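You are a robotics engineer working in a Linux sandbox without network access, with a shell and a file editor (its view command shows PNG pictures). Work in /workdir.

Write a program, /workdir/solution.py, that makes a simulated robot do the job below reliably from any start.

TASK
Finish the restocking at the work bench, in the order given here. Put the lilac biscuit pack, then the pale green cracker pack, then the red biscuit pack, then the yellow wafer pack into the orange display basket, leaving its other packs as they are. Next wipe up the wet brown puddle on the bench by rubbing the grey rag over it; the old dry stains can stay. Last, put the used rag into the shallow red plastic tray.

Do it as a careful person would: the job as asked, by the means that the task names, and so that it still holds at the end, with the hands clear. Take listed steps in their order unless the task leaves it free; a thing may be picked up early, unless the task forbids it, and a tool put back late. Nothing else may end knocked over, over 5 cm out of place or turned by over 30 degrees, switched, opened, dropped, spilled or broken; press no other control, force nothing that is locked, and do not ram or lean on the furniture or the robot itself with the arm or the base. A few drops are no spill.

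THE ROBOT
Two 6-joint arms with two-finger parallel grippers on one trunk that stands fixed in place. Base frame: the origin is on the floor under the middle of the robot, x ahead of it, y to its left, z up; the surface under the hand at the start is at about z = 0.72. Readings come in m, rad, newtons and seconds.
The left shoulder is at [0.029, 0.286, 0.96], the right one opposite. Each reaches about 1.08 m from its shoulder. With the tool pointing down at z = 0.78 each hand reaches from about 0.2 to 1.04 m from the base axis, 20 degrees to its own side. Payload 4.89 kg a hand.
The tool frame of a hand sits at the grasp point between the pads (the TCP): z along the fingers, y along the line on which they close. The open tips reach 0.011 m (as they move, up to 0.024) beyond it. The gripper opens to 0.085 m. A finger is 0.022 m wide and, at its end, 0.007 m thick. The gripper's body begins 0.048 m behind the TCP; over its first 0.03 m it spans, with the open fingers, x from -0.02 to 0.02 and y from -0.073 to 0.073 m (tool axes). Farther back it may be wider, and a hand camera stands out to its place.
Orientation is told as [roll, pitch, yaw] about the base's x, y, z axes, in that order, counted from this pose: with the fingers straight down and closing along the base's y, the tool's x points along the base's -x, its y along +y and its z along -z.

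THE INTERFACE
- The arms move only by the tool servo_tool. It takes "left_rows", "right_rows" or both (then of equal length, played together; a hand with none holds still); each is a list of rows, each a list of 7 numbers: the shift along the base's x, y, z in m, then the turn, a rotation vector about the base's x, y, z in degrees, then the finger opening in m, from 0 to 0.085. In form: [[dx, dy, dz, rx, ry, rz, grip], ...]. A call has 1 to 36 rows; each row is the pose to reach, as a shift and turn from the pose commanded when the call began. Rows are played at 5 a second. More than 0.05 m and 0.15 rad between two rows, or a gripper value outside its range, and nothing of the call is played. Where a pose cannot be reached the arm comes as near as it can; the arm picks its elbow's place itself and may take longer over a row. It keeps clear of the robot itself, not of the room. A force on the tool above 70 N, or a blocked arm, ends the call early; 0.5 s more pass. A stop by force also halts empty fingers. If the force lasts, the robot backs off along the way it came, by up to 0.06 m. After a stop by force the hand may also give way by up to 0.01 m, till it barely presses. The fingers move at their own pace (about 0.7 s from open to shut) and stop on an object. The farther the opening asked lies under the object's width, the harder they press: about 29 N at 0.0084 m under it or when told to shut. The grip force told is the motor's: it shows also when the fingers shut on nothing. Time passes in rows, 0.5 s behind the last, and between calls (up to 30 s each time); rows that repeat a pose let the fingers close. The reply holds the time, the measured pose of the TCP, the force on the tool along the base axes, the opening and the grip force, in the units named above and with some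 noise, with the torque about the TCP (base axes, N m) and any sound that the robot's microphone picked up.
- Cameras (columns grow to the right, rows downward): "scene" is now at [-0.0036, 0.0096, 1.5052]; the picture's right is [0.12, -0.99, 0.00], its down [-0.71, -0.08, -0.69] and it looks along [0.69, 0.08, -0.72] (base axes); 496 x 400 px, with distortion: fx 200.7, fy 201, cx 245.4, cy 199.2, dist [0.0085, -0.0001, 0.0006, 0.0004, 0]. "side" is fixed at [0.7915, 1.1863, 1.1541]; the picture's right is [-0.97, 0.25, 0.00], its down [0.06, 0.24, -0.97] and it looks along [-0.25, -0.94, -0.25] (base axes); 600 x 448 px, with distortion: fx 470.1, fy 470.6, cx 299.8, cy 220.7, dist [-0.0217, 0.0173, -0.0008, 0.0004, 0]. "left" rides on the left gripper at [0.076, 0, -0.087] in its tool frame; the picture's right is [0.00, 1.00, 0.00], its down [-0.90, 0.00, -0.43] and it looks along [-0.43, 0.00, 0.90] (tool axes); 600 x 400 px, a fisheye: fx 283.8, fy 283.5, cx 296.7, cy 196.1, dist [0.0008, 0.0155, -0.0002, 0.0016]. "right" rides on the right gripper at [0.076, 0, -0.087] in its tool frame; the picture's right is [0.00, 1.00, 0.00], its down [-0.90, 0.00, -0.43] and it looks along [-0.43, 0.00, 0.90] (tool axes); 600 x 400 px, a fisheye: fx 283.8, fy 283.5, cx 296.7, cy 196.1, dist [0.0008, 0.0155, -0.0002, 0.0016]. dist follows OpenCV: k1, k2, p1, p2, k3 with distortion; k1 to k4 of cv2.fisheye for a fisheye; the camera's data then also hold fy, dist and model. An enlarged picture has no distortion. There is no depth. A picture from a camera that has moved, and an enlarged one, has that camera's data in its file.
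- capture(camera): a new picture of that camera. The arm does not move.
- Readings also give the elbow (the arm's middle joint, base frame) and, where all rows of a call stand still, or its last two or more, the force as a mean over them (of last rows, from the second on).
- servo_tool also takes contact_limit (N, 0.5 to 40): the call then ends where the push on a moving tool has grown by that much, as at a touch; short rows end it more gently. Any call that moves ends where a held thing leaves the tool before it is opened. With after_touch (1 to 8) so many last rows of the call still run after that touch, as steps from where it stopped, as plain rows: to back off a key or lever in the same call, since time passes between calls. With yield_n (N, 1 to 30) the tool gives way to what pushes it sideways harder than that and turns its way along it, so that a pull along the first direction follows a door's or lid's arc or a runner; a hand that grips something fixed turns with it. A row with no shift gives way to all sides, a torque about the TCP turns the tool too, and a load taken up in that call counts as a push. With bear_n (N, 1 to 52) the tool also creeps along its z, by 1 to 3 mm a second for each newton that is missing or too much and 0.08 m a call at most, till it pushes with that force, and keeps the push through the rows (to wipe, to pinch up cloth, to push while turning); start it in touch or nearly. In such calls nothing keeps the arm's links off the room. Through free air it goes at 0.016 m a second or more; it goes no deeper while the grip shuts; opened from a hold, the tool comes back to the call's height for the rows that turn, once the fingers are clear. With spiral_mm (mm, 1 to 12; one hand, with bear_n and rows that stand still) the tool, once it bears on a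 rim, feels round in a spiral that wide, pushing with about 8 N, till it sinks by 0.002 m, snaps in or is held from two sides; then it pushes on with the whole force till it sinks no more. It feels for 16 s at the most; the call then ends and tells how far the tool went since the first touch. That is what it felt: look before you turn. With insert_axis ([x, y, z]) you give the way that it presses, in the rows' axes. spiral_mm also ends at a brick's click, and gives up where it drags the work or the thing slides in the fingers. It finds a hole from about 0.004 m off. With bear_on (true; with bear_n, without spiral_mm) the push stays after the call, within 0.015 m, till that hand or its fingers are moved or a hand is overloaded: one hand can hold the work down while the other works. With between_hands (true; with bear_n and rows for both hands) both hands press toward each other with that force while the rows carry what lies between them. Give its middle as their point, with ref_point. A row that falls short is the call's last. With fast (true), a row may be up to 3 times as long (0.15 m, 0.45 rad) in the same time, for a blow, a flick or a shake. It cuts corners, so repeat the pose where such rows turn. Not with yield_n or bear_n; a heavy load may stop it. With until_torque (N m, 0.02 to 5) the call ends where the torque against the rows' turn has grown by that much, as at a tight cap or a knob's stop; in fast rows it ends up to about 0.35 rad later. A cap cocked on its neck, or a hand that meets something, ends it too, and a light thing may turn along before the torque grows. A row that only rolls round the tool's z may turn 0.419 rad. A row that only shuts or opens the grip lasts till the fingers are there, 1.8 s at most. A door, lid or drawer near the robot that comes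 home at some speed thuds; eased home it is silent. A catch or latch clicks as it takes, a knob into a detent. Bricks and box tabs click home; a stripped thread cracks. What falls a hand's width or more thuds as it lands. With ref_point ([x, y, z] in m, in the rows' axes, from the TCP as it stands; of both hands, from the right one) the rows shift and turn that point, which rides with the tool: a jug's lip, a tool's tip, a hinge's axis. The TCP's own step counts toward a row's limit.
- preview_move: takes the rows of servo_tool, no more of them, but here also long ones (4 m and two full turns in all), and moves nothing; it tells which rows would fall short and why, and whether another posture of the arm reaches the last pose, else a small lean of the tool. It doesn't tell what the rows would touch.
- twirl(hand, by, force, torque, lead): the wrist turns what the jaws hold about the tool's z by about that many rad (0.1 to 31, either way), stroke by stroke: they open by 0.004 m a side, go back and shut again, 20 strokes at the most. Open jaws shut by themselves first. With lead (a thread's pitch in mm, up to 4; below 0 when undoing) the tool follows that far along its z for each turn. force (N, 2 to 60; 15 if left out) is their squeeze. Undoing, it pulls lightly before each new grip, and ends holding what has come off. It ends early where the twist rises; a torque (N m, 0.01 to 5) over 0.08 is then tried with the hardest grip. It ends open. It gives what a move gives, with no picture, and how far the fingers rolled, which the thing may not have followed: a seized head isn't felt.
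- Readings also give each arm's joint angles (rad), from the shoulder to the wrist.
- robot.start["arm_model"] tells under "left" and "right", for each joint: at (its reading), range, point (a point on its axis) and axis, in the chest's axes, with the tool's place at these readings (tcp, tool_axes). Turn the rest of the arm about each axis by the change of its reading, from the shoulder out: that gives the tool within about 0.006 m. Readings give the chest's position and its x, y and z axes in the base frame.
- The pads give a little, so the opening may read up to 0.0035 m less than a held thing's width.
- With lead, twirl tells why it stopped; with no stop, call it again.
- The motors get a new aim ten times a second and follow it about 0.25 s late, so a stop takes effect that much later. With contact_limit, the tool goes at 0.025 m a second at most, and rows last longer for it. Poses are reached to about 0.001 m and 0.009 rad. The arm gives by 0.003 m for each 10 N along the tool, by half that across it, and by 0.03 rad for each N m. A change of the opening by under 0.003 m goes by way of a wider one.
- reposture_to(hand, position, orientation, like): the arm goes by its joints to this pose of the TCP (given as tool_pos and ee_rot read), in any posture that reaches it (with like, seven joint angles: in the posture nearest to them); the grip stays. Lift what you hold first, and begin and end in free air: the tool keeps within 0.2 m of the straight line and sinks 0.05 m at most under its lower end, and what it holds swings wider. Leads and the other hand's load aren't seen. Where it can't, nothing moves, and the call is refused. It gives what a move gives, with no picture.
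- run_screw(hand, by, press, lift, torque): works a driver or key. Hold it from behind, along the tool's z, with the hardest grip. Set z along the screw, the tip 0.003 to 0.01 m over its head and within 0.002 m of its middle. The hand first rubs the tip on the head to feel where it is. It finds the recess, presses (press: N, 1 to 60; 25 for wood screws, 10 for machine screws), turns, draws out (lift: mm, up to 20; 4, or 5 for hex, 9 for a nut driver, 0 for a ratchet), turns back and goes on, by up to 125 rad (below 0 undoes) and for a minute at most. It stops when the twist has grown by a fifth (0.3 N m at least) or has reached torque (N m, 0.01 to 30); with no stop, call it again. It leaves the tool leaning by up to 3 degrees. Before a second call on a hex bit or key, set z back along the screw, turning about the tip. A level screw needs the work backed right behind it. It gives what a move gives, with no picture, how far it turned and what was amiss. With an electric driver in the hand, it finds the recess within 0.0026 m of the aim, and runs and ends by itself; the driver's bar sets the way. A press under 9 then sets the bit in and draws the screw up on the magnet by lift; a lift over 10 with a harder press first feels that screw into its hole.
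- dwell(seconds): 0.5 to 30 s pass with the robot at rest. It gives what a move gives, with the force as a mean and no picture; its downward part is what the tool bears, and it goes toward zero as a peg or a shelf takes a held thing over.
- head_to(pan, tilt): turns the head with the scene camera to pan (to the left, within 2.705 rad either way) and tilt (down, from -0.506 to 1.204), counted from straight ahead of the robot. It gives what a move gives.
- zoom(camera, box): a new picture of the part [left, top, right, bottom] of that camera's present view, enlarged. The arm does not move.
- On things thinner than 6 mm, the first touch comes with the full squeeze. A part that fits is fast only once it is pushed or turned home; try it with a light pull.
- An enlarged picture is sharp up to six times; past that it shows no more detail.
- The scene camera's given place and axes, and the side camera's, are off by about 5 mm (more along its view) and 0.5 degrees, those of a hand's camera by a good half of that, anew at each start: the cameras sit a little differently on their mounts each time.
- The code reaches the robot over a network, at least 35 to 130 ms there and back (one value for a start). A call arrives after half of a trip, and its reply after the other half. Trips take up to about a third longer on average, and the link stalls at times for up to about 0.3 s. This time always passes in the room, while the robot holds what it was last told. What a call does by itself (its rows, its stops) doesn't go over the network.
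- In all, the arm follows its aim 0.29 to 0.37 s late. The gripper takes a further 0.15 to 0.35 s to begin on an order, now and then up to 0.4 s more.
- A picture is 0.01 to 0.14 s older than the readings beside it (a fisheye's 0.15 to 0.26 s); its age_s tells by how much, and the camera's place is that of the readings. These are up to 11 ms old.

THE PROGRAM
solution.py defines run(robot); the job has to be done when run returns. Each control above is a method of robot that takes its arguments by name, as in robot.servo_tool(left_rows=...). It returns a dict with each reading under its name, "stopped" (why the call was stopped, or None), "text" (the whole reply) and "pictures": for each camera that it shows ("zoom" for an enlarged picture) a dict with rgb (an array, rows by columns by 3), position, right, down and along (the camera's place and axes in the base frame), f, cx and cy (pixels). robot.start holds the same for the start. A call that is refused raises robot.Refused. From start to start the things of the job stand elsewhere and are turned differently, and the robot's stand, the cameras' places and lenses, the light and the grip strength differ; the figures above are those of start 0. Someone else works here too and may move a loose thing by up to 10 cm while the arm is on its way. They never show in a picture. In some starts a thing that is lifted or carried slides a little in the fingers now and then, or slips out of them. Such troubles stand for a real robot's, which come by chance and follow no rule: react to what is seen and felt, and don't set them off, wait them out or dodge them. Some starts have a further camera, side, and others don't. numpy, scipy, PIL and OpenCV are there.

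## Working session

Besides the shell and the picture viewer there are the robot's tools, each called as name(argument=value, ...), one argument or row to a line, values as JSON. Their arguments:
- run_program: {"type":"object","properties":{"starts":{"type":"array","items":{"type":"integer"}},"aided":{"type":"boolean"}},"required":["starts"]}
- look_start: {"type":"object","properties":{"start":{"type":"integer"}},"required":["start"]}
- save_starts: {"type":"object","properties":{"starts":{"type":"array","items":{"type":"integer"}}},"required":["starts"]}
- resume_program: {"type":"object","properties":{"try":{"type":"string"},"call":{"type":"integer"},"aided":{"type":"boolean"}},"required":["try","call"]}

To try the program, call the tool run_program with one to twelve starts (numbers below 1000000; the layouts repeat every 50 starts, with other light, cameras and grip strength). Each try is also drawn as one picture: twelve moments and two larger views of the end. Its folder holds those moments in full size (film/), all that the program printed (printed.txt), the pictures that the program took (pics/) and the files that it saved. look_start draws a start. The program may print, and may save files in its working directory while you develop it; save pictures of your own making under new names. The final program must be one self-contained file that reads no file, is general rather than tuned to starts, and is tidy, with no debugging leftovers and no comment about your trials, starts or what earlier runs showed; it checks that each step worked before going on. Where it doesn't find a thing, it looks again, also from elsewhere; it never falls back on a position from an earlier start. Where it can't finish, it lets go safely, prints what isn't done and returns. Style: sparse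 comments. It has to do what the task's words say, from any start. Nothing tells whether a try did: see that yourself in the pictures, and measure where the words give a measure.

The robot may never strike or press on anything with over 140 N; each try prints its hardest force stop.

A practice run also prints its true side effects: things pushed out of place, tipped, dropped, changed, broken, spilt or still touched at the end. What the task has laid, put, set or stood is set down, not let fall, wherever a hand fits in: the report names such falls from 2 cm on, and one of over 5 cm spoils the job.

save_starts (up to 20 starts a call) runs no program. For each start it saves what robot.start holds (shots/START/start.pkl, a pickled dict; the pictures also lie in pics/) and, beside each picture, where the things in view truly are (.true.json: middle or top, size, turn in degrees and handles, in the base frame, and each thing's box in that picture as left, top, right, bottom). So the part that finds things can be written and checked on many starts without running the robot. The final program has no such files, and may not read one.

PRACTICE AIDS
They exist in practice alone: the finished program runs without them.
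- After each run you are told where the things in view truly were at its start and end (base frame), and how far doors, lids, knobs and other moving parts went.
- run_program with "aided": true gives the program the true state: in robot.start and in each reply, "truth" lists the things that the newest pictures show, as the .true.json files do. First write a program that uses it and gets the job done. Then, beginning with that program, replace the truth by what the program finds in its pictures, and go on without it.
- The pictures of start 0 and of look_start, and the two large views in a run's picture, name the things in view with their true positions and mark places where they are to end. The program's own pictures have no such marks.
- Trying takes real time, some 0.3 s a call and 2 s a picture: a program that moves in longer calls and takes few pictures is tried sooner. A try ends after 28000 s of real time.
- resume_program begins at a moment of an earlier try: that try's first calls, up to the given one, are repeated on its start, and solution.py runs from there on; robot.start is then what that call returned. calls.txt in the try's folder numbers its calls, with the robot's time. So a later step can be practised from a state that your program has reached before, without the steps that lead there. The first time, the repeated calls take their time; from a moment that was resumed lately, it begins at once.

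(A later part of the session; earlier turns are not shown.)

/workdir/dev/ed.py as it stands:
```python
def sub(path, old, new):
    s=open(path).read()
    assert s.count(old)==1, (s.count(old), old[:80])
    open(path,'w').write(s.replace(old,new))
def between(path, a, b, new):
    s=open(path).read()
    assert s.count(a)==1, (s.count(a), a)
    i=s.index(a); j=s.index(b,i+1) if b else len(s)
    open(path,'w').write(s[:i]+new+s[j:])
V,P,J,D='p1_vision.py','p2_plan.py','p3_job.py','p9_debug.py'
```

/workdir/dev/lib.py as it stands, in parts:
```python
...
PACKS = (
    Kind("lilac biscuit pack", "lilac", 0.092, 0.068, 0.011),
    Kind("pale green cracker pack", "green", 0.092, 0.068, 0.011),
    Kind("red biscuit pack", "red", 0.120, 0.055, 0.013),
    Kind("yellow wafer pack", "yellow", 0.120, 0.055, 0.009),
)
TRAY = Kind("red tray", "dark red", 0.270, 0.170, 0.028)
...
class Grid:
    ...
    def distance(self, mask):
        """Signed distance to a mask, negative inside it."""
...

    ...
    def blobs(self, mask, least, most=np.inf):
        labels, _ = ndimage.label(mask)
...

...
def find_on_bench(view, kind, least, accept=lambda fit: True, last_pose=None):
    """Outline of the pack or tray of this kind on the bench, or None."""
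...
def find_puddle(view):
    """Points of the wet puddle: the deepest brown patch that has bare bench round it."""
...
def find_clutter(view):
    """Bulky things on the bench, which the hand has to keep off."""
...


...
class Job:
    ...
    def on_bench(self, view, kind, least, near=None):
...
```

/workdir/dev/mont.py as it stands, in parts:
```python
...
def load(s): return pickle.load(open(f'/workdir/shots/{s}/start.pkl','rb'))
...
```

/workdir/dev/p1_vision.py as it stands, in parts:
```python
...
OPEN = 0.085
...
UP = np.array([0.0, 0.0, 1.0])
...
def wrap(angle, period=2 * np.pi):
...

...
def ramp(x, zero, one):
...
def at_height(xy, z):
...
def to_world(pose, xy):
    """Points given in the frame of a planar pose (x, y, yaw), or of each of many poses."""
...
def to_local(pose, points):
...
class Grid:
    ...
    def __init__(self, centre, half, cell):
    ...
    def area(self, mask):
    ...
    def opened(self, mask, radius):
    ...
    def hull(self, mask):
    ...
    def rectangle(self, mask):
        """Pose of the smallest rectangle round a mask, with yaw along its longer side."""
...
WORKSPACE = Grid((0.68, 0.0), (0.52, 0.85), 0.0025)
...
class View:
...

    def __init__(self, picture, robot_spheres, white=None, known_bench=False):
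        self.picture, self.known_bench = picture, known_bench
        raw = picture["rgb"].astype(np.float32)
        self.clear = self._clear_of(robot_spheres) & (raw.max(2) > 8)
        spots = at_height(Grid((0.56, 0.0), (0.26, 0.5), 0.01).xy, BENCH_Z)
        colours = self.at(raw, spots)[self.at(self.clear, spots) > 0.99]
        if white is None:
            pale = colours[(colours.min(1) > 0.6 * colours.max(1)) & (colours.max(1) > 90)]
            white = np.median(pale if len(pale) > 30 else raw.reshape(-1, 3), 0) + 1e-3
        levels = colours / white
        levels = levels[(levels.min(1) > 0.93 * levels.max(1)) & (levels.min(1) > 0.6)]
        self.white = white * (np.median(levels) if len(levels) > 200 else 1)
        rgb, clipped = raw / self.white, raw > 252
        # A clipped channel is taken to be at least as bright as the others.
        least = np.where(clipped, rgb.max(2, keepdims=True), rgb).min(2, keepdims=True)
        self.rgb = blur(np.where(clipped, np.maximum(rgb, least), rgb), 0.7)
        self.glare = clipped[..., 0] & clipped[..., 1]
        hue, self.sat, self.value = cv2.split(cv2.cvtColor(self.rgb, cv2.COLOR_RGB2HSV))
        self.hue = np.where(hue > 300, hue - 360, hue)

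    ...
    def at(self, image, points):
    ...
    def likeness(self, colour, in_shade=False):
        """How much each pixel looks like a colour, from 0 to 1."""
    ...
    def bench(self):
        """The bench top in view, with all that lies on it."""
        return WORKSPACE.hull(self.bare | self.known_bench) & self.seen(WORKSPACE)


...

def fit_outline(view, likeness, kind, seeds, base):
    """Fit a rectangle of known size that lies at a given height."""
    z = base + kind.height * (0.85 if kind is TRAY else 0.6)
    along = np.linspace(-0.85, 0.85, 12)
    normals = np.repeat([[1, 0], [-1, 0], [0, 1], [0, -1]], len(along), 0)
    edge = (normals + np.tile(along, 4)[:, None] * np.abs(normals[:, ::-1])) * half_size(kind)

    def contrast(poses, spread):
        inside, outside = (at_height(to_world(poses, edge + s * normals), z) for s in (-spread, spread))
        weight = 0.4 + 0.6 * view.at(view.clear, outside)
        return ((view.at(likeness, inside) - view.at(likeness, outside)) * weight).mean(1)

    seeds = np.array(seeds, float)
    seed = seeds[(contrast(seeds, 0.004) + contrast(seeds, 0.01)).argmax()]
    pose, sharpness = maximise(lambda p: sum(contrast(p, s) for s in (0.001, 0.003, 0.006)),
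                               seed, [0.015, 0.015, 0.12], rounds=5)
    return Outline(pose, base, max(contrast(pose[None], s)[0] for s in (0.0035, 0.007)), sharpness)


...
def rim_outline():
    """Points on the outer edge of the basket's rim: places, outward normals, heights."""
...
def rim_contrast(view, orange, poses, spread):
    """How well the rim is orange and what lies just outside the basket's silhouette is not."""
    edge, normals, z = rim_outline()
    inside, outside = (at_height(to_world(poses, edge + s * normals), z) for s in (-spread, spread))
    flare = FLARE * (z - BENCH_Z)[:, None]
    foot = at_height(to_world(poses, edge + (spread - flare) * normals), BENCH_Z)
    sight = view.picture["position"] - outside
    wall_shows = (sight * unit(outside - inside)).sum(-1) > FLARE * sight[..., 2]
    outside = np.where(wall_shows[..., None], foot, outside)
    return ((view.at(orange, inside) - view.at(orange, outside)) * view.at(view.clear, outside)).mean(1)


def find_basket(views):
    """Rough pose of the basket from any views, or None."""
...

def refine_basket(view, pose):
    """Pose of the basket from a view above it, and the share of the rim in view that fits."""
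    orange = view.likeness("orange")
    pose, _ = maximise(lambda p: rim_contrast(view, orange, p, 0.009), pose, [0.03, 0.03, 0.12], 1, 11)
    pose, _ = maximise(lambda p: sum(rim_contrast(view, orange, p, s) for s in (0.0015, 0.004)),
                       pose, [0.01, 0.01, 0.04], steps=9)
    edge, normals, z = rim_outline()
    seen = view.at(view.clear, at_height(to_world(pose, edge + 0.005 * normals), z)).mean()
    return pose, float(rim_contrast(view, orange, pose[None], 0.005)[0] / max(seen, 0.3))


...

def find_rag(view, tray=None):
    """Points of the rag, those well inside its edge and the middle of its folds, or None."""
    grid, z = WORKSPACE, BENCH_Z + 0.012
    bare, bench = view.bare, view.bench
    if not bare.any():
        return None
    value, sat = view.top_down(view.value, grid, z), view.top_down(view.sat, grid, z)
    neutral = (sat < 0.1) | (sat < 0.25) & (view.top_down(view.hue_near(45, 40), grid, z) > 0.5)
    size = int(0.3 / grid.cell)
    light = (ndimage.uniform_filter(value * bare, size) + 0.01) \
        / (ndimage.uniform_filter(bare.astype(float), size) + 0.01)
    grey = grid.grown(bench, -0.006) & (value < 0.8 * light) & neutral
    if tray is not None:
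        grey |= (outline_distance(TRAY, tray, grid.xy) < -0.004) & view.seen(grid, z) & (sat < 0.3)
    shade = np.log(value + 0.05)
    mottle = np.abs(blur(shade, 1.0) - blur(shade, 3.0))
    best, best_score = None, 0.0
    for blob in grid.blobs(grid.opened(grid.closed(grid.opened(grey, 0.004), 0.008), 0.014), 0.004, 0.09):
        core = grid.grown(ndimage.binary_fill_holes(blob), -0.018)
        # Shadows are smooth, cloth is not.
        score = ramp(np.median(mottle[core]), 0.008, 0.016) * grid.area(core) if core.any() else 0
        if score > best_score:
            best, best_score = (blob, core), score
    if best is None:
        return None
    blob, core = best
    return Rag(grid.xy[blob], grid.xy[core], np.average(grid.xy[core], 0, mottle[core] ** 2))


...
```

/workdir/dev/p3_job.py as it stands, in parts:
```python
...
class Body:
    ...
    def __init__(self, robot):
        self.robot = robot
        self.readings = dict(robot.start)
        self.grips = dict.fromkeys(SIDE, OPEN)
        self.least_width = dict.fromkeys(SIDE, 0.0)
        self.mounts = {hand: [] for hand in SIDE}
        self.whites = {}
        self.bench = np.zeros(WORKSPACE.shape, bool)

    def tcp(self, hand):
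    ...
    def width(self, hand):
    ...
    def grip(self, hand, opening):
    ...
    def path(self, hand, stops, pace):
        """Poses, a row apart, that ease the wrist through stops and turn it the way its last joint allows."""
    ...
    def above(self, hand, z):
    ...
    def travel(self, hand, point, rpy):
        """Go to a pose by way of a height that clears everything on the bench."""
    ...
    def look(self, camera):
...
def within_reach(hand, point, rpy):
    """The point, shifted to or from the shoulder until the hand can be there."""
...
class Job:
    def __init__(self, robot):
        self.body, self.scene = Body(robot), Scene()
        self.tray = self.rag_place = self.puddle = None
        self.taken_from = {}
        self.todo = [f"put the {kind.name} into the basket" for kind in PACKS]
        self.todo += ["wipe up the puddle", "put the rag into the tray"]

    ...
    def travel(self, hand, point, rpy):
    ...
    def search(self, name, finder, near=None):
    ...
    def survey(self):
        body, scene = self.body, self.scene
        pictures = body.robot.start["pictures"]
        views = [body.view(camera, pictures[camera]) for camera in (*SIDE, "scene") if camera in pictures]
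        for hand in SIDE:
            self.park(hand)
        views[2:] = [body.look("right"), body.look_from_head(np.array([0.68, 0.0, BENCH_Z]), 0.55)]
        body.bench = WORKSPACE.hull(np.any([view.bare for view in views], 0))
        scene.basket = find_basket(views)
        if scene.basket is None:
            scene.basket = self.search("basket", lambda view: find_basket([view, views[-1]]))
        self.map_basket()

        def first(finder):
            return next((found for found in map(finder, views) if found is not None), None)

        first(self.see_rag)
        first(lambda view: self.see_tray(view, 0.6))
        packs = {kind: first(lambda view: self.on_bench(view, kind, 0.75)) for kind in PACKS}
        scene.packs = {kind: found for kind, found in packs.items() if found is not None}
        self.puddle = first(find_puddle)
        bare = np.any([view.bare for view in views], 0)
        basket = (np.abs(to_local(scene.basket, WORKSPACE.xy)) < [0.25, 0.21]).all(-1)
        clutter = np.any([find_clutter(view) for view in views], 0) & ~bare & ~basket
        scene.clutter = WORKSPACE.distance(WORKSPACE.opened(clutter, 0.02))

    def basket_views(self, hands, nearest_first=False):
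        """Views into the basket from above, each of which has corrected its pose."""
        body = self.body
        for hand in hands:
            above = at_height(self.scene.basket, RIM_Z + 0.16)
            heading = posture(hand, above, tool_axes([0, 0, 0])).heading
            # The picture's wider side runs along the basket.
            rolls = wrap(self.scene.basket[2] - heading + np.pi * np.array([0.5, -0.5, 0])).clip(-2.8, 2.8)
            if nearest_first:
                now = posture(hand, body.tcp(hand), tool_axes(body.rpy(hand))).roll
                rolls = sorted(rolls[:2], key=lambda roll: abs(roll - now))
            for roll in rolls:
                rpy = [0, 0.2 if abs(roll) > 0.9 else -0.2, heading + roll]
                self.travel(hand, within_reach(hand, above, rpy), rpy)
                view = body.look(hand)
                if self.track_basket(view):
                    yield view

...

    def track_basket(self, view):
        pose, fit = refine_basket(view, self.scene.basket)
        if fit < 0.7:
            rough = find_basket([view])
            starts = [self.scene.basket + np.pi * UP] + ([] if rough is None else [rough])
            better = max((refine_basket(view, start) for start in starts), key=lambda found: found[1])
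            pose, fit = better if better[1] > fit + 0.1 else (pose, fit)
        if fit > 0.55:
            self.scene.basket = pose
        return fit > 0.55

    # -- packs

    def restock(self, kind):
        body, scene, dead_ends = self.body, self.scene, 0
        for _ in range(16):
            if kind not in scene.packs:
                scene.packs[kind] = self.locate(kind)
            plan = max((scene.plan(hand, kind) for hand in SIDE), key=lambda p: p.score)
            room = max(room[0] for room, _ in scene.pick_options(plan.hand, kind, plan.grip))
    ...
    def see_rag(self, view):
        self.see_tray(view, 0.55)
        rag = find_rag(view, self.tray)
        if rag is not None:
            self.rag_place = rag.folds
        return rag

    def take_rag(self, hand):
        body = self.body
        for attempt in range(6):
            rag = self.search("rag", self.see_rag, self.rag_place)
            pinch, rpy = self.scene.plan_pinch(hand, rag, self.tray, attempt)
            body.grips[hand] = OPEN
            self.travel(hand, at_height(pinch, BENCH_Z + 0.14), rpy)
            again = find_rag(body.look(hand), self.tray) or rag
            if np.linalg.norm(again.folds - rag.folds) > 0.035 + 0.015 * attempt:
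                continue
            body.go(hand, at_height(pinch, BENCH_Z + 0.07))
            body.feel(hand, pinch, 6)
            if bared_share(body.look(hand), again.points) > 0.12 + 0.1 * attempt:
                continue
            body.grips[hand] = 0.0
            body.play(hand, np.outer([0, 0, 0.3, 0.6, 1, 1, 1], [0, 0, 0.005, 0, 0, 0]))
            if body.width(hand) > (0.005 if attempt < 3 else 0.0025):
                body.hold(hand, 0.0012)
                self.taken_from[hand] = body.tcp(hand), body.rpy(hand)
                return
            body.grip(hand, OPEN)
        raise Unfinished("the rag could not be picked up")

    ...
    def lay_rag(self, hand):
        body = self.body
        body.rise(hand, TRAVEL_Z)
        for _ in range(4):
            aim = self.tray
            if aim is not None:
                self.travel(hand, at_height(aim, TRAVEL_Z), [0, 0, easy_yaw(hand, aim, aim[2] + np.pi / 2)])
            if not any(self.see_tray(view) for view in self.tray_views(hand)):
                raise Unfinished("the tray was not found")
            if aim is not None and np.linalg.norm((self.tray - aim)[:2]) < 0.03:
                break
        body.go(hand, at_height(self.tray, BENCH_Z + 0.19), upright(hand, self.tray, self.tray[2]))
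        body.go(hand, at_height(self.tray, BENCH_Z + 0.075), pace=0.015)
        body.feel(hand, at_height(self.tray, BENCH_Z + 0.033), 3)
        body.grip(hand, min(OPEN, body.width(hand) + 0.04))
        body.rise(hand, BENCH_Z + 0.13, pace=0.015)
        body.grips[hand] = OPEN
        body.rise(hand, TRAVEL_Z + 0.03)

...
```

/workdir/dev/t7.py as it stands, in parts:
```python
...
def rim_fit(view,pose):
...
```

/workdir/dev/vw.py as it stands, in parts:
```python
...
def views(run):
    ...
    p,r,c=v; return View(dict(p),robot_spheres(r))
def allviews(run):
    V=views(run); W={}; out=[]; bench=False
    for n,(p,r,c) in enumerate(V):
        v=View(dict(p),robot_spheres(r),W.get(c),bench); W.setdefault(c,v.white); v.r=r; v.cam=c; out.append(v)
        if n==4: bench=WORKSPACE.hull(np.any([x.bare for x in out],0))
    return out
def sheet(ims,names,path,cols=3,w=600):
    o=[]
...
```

View /tmp/v.png

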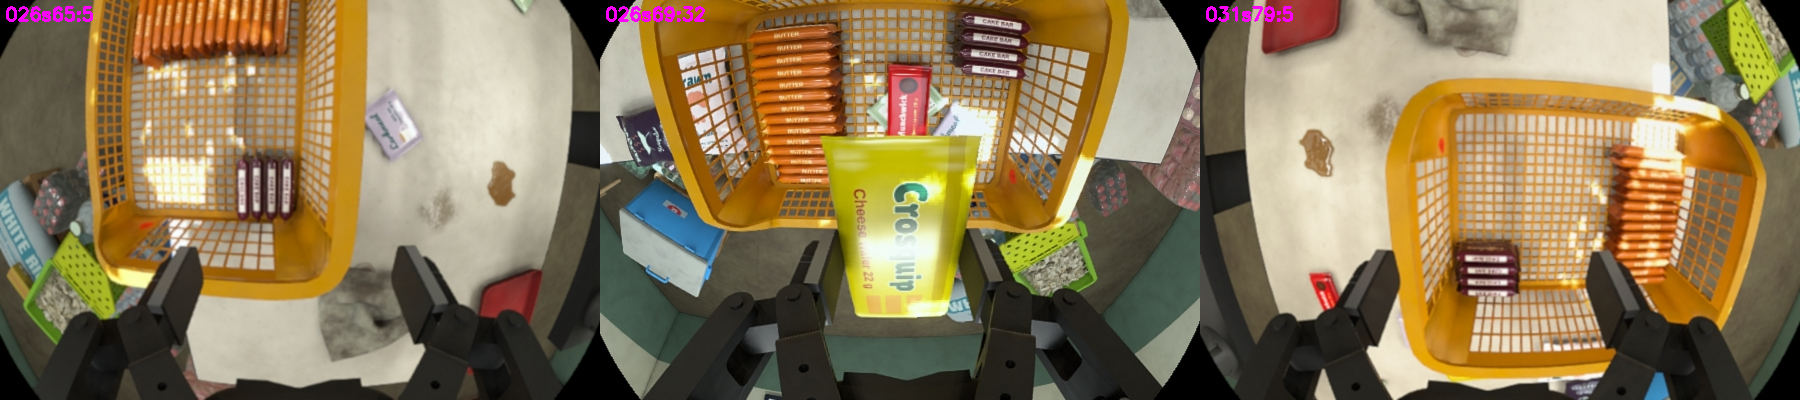

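```bash
cd /workdir/dev && mkdir -p bak031 && cp p1_vision.py p2_plan.py p3_job.py p9_debug.py vw.py bak031/ && cat > e1.py <<'E'
from ed import *
sub(V,'''    def __init__(self, picture, robot_spheres, white=None, known_bench=False):
        self.picture, self.known_bench = picture, known_bench
''','''    def __init__(self, picture, robot_spheres, white=None, whole_bench=None):
        self.picture, self.whole_bench = picture, whole_bench
''')
sub(V,'''        return WORKSPACE.hull(self.bare | self.known_bench) & self.seen(WORKSPACE)
''','''        return self.whole_bench & self.seen(WORKSPACE)
''')
sub(V,'''def fit_outline(view, likeness, kind, seeds, base):''','''def find_bench(views):
    """The bench top: the rectangle round what shows as bare from more than one place."""
    grid = WORKSPACE
    bare = grid.opened(np.sum([view.bare for view in views], 0) > 1, 0.025)
    if not bare.any():
        return None
    local = np.abs(to_local(grid.rectangle(bare), grid.xy))
    return (local <= local[bare].max(0)).all(-1)


def fit_outline(view, likeness, kind, seeds, base):''')
sub(V,'''def refine_basket(view, pose):
    """Pose of the basket from a view above it, and the share of the rim in view that fits."""
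''','''def rim_fit(view, pose):
    """The share of the rim in view that fits a pose of the basket."""
    edge, normals, z = rim_outline()
    seen = view.at(view.clear, at_height(to_world(pose, edge + 0.005 * normals), z)).mean()
    return float(rim_contrast(view, view.likeness("orange"), pose[None], 0.005)[0] / max(seen, 0.3))


def refine_basket(view, pose):
    """Pose of the basket from a view above it, and how well it fits."""
''')
sub(V,'''    edge, normals, z = rim_outline()
    seen = view.at(view.clear, at_height(to_world(pose, edge + 0.005 * normals), z)).mean()
    return pose, float(rim_contrast(view, orange, pose[None], 0.005)[0] / max(seen, 0.3))
''','''    return pose, rim_fit(view, pose)
''')
sub(V,'def find_rag(view, tray=None):','def find_rag(view, tray, near):')
sub(V,'''        score = ramp(np.median(mottle[core]), 0.008, 0.016) * grid.area(core) if core.any() else 0
''','''        score = ramp(np.median(mottle[core]), 0.008, 0.016) * grid.area(core) if core.any() else 0
        if near is not None:
            score /= 1 + (np.linalg.norm(grid.xy[blob].mean(0) - near[:2]) / 0.15) ** 2
''')
sub(J,'''        self.bench = np.zeros(WORKSPACE.shape, bool)
''','''        self.bench = None
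''')
sub(J,'''        body.bench = WORKSPACE.hull(np.any([view.bare for view in views], 0))
''','''        self.map_bench(views)
''')
sub(J,'''    def basket_views(self, hands, nearest_first=False):''','''    def map_bench(self, views):
        bench = find_bench(views)
        if bench is None:
            bench = self.search("bench", lambda view: find_bench([*views, view]))
        self.body.bench = bench
        for view in views:
            view.whole_bench = bench

    def basket_views(self, hands, nearest_first=False):''')
sub(J,'''                rpy = [0, 0.2 if abs(roll) > 0.9 else -0.2, heading + roll]
                self.travel(hand, within_reach(hand, above, rpy), rpy)
''','''                lean, back = (0.2, 0.0) if abs(roll) > 0.9 else (-0.2, 0.11)
                rpy = [0, lean, heading + roll]
                spot = at_height(to_world(at_height(above, rpy[2]), [-back, 0]), above[2])
                self.travel(hand, within_reach(hand, spot, rpy), rpy)
''')
between(J,'    def track_basket(self, view):','    # -- packs','''    def track_basket(self, view):
        scene = self.scene
        pose, fit = refine_basket(view, scene.basket)
        if fit < 0.7:
            rough = find_basket([view])
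            starts = [scene.basket + np.pi * UP] + ([] if rough is None else [rough])
            better = max((refine_basket(view, start) for start in starts), key=lambda found: found[1])
            pose, fit = better if better[1] > fit + 0.1 else (pose, fit)
        # A poor view overrules a better one only if the former pose is plainly wrong in it.
        if fit > max(0.55, min(self.basket_fit - 0.15, rim_fit(view, scene.basket) + 0.3)):
            scene.basket, self.basket_fit = pose, fit
        return fit > 0.55

''')
sub(J,'''        self.taken_from = {}
''','''        self.basket_fit = 0.0
        self.taken_from = {}
''')
sub(J,'rag = find_rag(view, self.tray)','rag = find_rag(view, self.tray, self.rag_place)')
sub(J,'again = find_rag(body.look(hand), self.tray) or rag','again = find_rag(body.look(hand), self.tray, rag.folds) or rag')
sub(J,'''        body.grip(hand, min(OPEN, body.width(hand) + 0.04))
''','''        self.rag_place = body.tcp(hand)
        body.grip(hand, min(OPEN, body.width(hand) + 0.04))
''')
sub('vw.py','''    V=views(run); W={}; out=[]; bench=False''','''    V=views(run)[:upto]; W={}; out=[]; bench=None''')
sub('vw.py','def allviews(run):','def allviews(run,upto=None):')
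sub('vw.py','''        if n==4: bench=WORKSPACE.hull(np.any([x.bare for x in out],0))''','''        if n==4:
            bench=find_bench([out[i] for i in (0,1,3,4)])
            for x in out: x.whole_bench=bench''')
E
python3 e1.py && sh build.sh && cat p9_debug.py | head -70; cat > t8.py <<'E'
from vw import *
import glob,os
for d in sorted(glob.glob('/workdir/runs/0*_*')):
    run=d.split('/')[-1]
    if not os.path.exists(d+'/views.pkl') or int(run[:3])<10: continue
    V=allviews(run,5)
    if [v.cam for v in V]!=['left','right','scene','right','scene']: continue
    b=V[0].whole_bench; xy=WORKSPACE.xy[b]; r=WORKSPACE.rectangle(b)
    print(run,xy.min(0).round(3),xy.max(0).round(3),'depth',np.ptp(xy[:,0]).round(3),'yaw',np.degrees(wrap(r[2],np.pi/2)).round(1))
E
python3 t8.py > /tmp/t8.txt; wc -l /tmp/t8.txt; awk '{print $(NF-2), $NF}' /tmp/t8.txt | sort | uniq -c | sort -k2 | awk '{printf "%s:%s/%s ", $1,$2,$3}'; echo; sed 's/.*\] \[\([^]]*\)\].*/\1/' /tmp/t8.txt | awk '{print $2}' | sort | uniq -c | tr '\n' ' '
```

```text
# ---- debug harness (practice only)
import pickle, time, traceback
_LOG=open('log.txt','w'); _V=[]; _J={}
def _fmt(x):
    if isinstance(x,Kind): return x.colour
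    if isinstance(x,Plan): return 'Plan(%s lean%.0f sh%.0f spot%s rpy%s place%s clr%.0f sc%.0f)'%(x.hand,np.degrees(x.grip.lean),x.grip.shift*1000,_fmt(x.spot),_fmt(x.rpy),_fmt(x.place),x.clearance*1000,x.score*1000)
    if isinstance(x,View): return 'V%d'%getattr(x,'n',-1)
    if isinstance(x,np.ndarray): return '['+' '.join('%.3f'%v for v in x.ravel())+']' if x.size<8 else 'arr%s'%(x.shape,)
    if isinstance(x,(float,np.floating)): return '%.4f'%x
    if isinstance(x,(list,tuple)): return '('+','.join(_fmt(v) for v in x)+')'
    if isinstance(x,(str,bool,int,np.bool_)) or x is None: return str(x)
    return '.'
def _say(*a):
    print('%6.1f'%_J['j'].body.readings['clock'] if _J else '',*a,file=_LOG,flush=True)
def _trace(owner,name):
    f=owner[name] if isinstance(owner,dict) else getattr(owner,name)
    def g(*a,**k):
        try: r=f(*a,**k)
        except Exception as e:
            _say(name,_fmt(a),'RAISED',repr(e)); raise
        _say(name,_fmt(a),'->',_fmt(r)); return r
    if isinstance(owner,dict): owner[name]=g
    else: setattr(owner,name,g)
for _n in 'bared_share find_on_bench shows_at find_basket refine_basket find_in_basket find_puddle find_rag grip_in_hand basket_has_moved'.split():
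    if _n in globals(): _trace(globals(),_n)
for _c,_ns in ((Scene,'plan plan_slide'),(Job,'pick lay lower locate take_rag rub lay_rag slide_pack basket_shift wipe stow_rag survey let_go nudge_pack'),(Body,'')):
    for _n in _ns.split():
        if hasattr(_c,_n): _trace(_c,_n)
_fo=fit_outline
def fit_outline(view,l,kind,seeds,base):
    r=_fo(view,l,kind,seeds,base)
    if base==0: _say('inhand',_fmt(r))
    return r
_play=Body.play
def _p(self,hand,shifts,**o):
    goal=self.tcp(hand)+shifts[-1][:3]
    try: return _play(self,hand,shifts,**o)
    finally:
        r=self.readings; ex=[l[:130] for l in r['text'].split('\n') if not l.startswith(('left','right','clock','chest','head'))]
        if np.linalg.norm(goal-self.tcp(hand))>0.012 and not r['stopped'] and not o: ex=[r['text'].replace('\n',' | ')]
        _say('  play',hand,len(shifts),o or '',_fmt(self.tcp(hand)),_fmt(self.rpy(hand)),'err%.0f'%(1000*np.linalg.norm(goal-self.tcp(hand))),'F',r[hand+'_ft_force'],'w',self.width(hand),r[hand+'_finger_force'],*ex)
Body.play=_p
_view=Body.view
def _v(self,camera,picture):
    v=_view(self,camera,picture); v.n=len(_V)
    _V.append((dict(v.picture),{k:x for k,x in self.readings.items() if k.startswith(('left','right','clock','truth'))},camera)); return v
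Body.view=_v
_init=Job.__init__
def _i(self,robot):
    _init(self,robot); _J['j']=self
Job.__init__=_i
_run=run
def run(robot):
    t=time.process_time()
    try: _run(robot)
    finally:
        j=_J['j']; _say('cpu',time.process_time()-t,'todo',j.todo)
        pickle.dump(_V,open('views.pkl','wb')); pickle.dump((j.scene.basket,j.scene.stock,j.scene.clutter<0),open('scene.pkl','wb'))
117 /tmp/t8.txt
1:0.742/0.0 1:0.745/0.0 1:0.765/0.1 1:0.768/0.0 2:0.772/-0.1 2:0.773/0.0 1:0.773/0.1 1:0.775/-0.2 1:0.775/-0.3 3:0.775/0.0 1:0.778/-0.2 6:0.778/0.0 2:0.778/0.1 17:0.78/0.0 1:0.78/0.2 1:0.782/-0.3 1:0.782/-0.4 8:0.782/0.0 1:0.782/0.1 3:0.782/0.6 5:0.783/0.0 1:0.783/0.1 1:0.785/-0.3 1:0.785/-0.9 7:0.785/0.0 1:0.785/0.1 1:0.785/0.2 2:0.785/0.3 1:0.787/-0.5 1:0.787/0.3 1:0.788/-0.1 1:0.788/-0.2 4:0.788/-0.3 1:0.788/-0.7 1:0.788/-0.8 7:0.788/0.0 1:0.788/0.2 1:0.788/1.2 2:0.79/-0.1 1:0.79/-0.3 4:0.79/0.0 1:0.792/-0.4 1:0.792/0.4 1:0.792/0.5 1:0.793/0.0 1:0.795/-0.4 3:0.795/0.5 1:0.798/-0.8 1:0.798/0.0 1:0.8/-0.7 1:0.802/0.0 1:0.802/1.2 1:0.805/1.2 1:0.812/0.3 1:0.82/0.3 1:0.82/0.4 
      2 0.518       2 0.52       1 0.523       7 0.525       3 0.528       3 0.533       7 0.535       1 0.56       3 0.563       5 0.565      19 0.568      12 0.57      10 0.573       3 0.575       4 0.578       6 0.58       4 0.585       1 0.588       1 0.61       2 0.613       3 0.615       3 0.618       4 0.62       8 0.622       2 0.625       1 0.632 
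```

```bash
cd /workdir/dev && sed 's/^[^[]*\[ *\([^ ]*\).*/\1/' /tmp/t8.txt | sort | uniq -c | tr '\n' ' '; echo; grep "depth 0.74\|depth 0.8[12]" /tmp/t8.txt; cat > t9.py <<'E'
from vw import *
import glob,re,os
dirs=sorted(sum((glob.glob(f'/workdir/runs/{a}_*') for a in sys.argv[1:]),[]))
K={k.colour:k for k in (*PACKS,TRAY)}
def arr(s): return np.array(s.split(),float)
cnt=0
for d in dirs:
    run=d.split('/')[-1]; V=allviews(run); near=None
    class R: start={}
    job=Job(R); basket,_,oldcl=pickle.load(open(d+'/scene.pkl','rb')); job.scene.basket=basket
    for l in open(d+'/log.txt'):
        m=re.search(r'find_rag \(V(\d+),(None|\[([^\]]*)\]).*\) -> (None|.*\[([^\]]*)\]\))',l)
        if ' lay_rag ' in l: near=job.tray
        if m:
            cnt+=1; tray=None if m[2]=='None' else arr(m[3]); job.tray=tray
            g=find_rag(V[int(m[1])],tray,near); old=None if m[4]=='None' else arr(m[5])
            if g is not None: near=g.folds
            if (g is None)!=(old is None) or g is not None and np.linalg.norm(g.folds-old)>0.01: print(run,'rag V'+m[1],old,g and g.folds.round(3))
        m=re.search(r'find_puddle \(V(\d+)\) -> (None|arr\((\d+))',l)
        if m:
            cnt+=1; g=find_puddle(V[int(m[1])])
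            if (0 if g is None else len(g))!=int(m[3] or 0): print(run,'puddle V'+m[1],m[3],g is not None and len(g))
        m=re.search(r'find_on_bench \(V(\d+),([a-z ]+),([\d.]+)(?:,\.,(None|\[([^\]]*)\]))?\) -> (None|\(\[([^\]]*)\])',l)
        if m:
            cnt+=1; v=V[int(m[1])]; k=K[m[2]]; old=None if m[6]=='None' else arr(m[7])
            g=find_on_bench(v,k,float(m[3])) if k is TRAY else job.on_bench(v,k,float(m[3]),arr(m[5]) if m[5] else None)
            if k is TRAY and g: job.tray=g.pose
            if (g is None)!=(old is None) or g is not None and np.linalg.norm((g.pose-old)[:2])>0.004: print(run,m[2],'V'+m[1],old,g and (g.pose.round(3),g.contrast))
        if ' survey ' in l:
            vs=[V[i] for i in (0,1,3,4)]; bare=np.any([v.bare for v in vs],0)
            bk=(np.abs(to_local(basket,WORKSPACE.xy))<[0.25,0.21]).all(-1)
            cl=WORKSPACE.opened(np.any([find_clutter(v) for v in vs],0)&~bare&~bk,0.02); job.scene.clutter=WORKSPACE.distance(cl)
            extra=WORKSPACE.opened(cl&~oldcl,0.02)
            ex=[WORKSPACE.xy[b].mean(0).round(2) for b in WORKSPACE.blobs(extra,0.001)]
            ex=[e for e in ex if e[1]>-0.65]
            if ex: print(run,'new clutter',ex)
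print(cnt,'checked')
E
(python3 t9.py 031 025 > /tmp/a.txt 2>&1 &  python3 t9.py 026 020 > /tmp/b.txt 2>&1; wait); cat /tmp/a.txt /tmp/b.txt
```

```text
      5 0.203       3 0.205       3 0.21       2 0.213       1 0.24       3 0.243       3 0.245       3 0.248       5 0.25      14 0.253      19 0.255       5 0.258       3 0.265       1 0.293       1 0.298       7 0.3      18 0.303      20 0.305       1 0.308 
010_start9 [ 0.305 -0.85 ] [1.05  0.525] depth 0.745 yaw 0.0
015_start9 [ 0.305 -0.85 ] [1.048 0.525] depth 0.742 yaw 0.0
020_start67 [ 0.3  -0.85] [1.12 0.58] depth 0.82 yaw 0.3
024_start67 [ 0.3  -0.85] [1.12 0.58] depth 0.82 yaw 0.4
026_start67 [ 0.3  -0.85] [1.112 0.58 ] depth 0.812 yaw 0.3
025_start106 puddle V0 683 681
025_start106 new clutter [array([0.39, 0.53])]
025_start106 puddle V22 646 643
025_start106 rag V25 [0.699 0.392] [0.712 0.387]
025_start106 dark red V30 None (array([0.413, 0.505, 0.197]), np.float32(0.991013))
025_start110 new clutter [array([0.38, 0.5 ])]
025_start55 puddle V0 678 676
025_start56 new clutter [array([0.39, 0.53])]
025_start56 puddle V24 625 623
025_start58 rag V29 [0.709 0.388] [0.696 0.394]
025_start61 rag V0 [0.702 0.375] [0.696 0.385]
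025_start61 puddle V0 690 689
025_start61 new clutter [array([0.37, 0.52])]
025_start62 dark red V0 None (array([0.346, 0.399, 1.202]), np.float32(0.5782526))
025_start62 new clutter [array([0.35, 0.42])]
025_start62 dark red V29 [0.346 0.399 1.214] None
025_start62 dark red V31 None (array([0.344, 0.393, 1.196]), np.float32(0.80946064))
031_start74 puddle V0 666 664
031_start75 rag V39 [0.889 0.612] [0.439 0.42 ]
031_start77 new clutter [array([0.34, 0.49])]
031_start78 puddle V0 661 659
031_start79 rag V0 [0.677 0.344] [0.691 0.337]
031_start79 puddle V0 653 652
031_start79 puddle V23 673 670
031_start79 rag V31 [0.908 0.604] [0.454 0.423]
031_start79 rag V32 [0.827 0.612] None
031_start79 rag V35 [0.815 0.616] None
031_start79 rag V36 [0.724 0.621] None
031_start79 rag V37 [0.811 0.62 ] None
031_start79 rag V40 [0.817 0.614] None
031_start79 rag V43 [0.821 0.611] None
031_start79 rag V46 [0.807 0.619] None
031_start79 rag V47 [0.718 0.622] None
031_start80 new clutter [array([0.31, 0.5 ])]
031_start82 puddle V0 672 671
031_start86 new clutter [array([0.28, 0.37])]
702 checked
020_start34 new clutter [array([0.33, 0.4 ])]
020_start37 puddle V0 579 582
020_start37 puddle V25 607 611
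020_start39 puddle V0 621 622
020_start60 dark red V0 [0.393 0.444 0.798] (array([0.389, 0.442, 0.728]), np.float32(0.6736961))
020_start60 dark red V0 None (array([0.389, 0.442, 0.728]), np.float32(0.6736961))
020_start60 puddle V0 675 674
020_start60 new clutter [array([0.39, 0.49])]
020_start69 puddle V0 687 686
020_start78 puddle V0 661 659
020_start78 puddle V31 667 666
026_start63 puddle V0 584 583
026_start64 puddle V0 664 663
026_start65 new clutter [array([0.37, 0.53])]
026_start66 new clutter [array([0.31, 0.47])]
026_start67 puddle V22 684 683
026_start68 puddle V0 672 670
026_start68 new clutter [array([0.31, 0.46])]
026_start69 puddle V0 687 686
026_start70 new clutter [array([0.34, 0.51]), array([ 0.98, -0.42])]
026_start71 puddle V0 603 604
026_start72 new clutter [array([0.39, 0.51])]
026_start72 puddle V22 631 632
026_start84 new clutter [array([0.36, 0.4 ])]
026_start85 dark red V0 None (array([0.365, 0.368, 0.753]), np.float32(0.60026044))
026_start85 puddle V0 682 683
026_start85 new clutter [array([0.28, 0.37])]
026_start85 yellow V19 [ 0.541 -0.068  2.258] (array([ 0.537, -0.064,  2.257]), np.float32(0.98460656))
457 checked
```

```bash
cd /workdir/dev && python3 pud.py 031s73 031s74 031s75 031s76 031s77 031s78 031s79 031s80 031s81 031s82 031s83 031s86
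```

```text
(no output)
```

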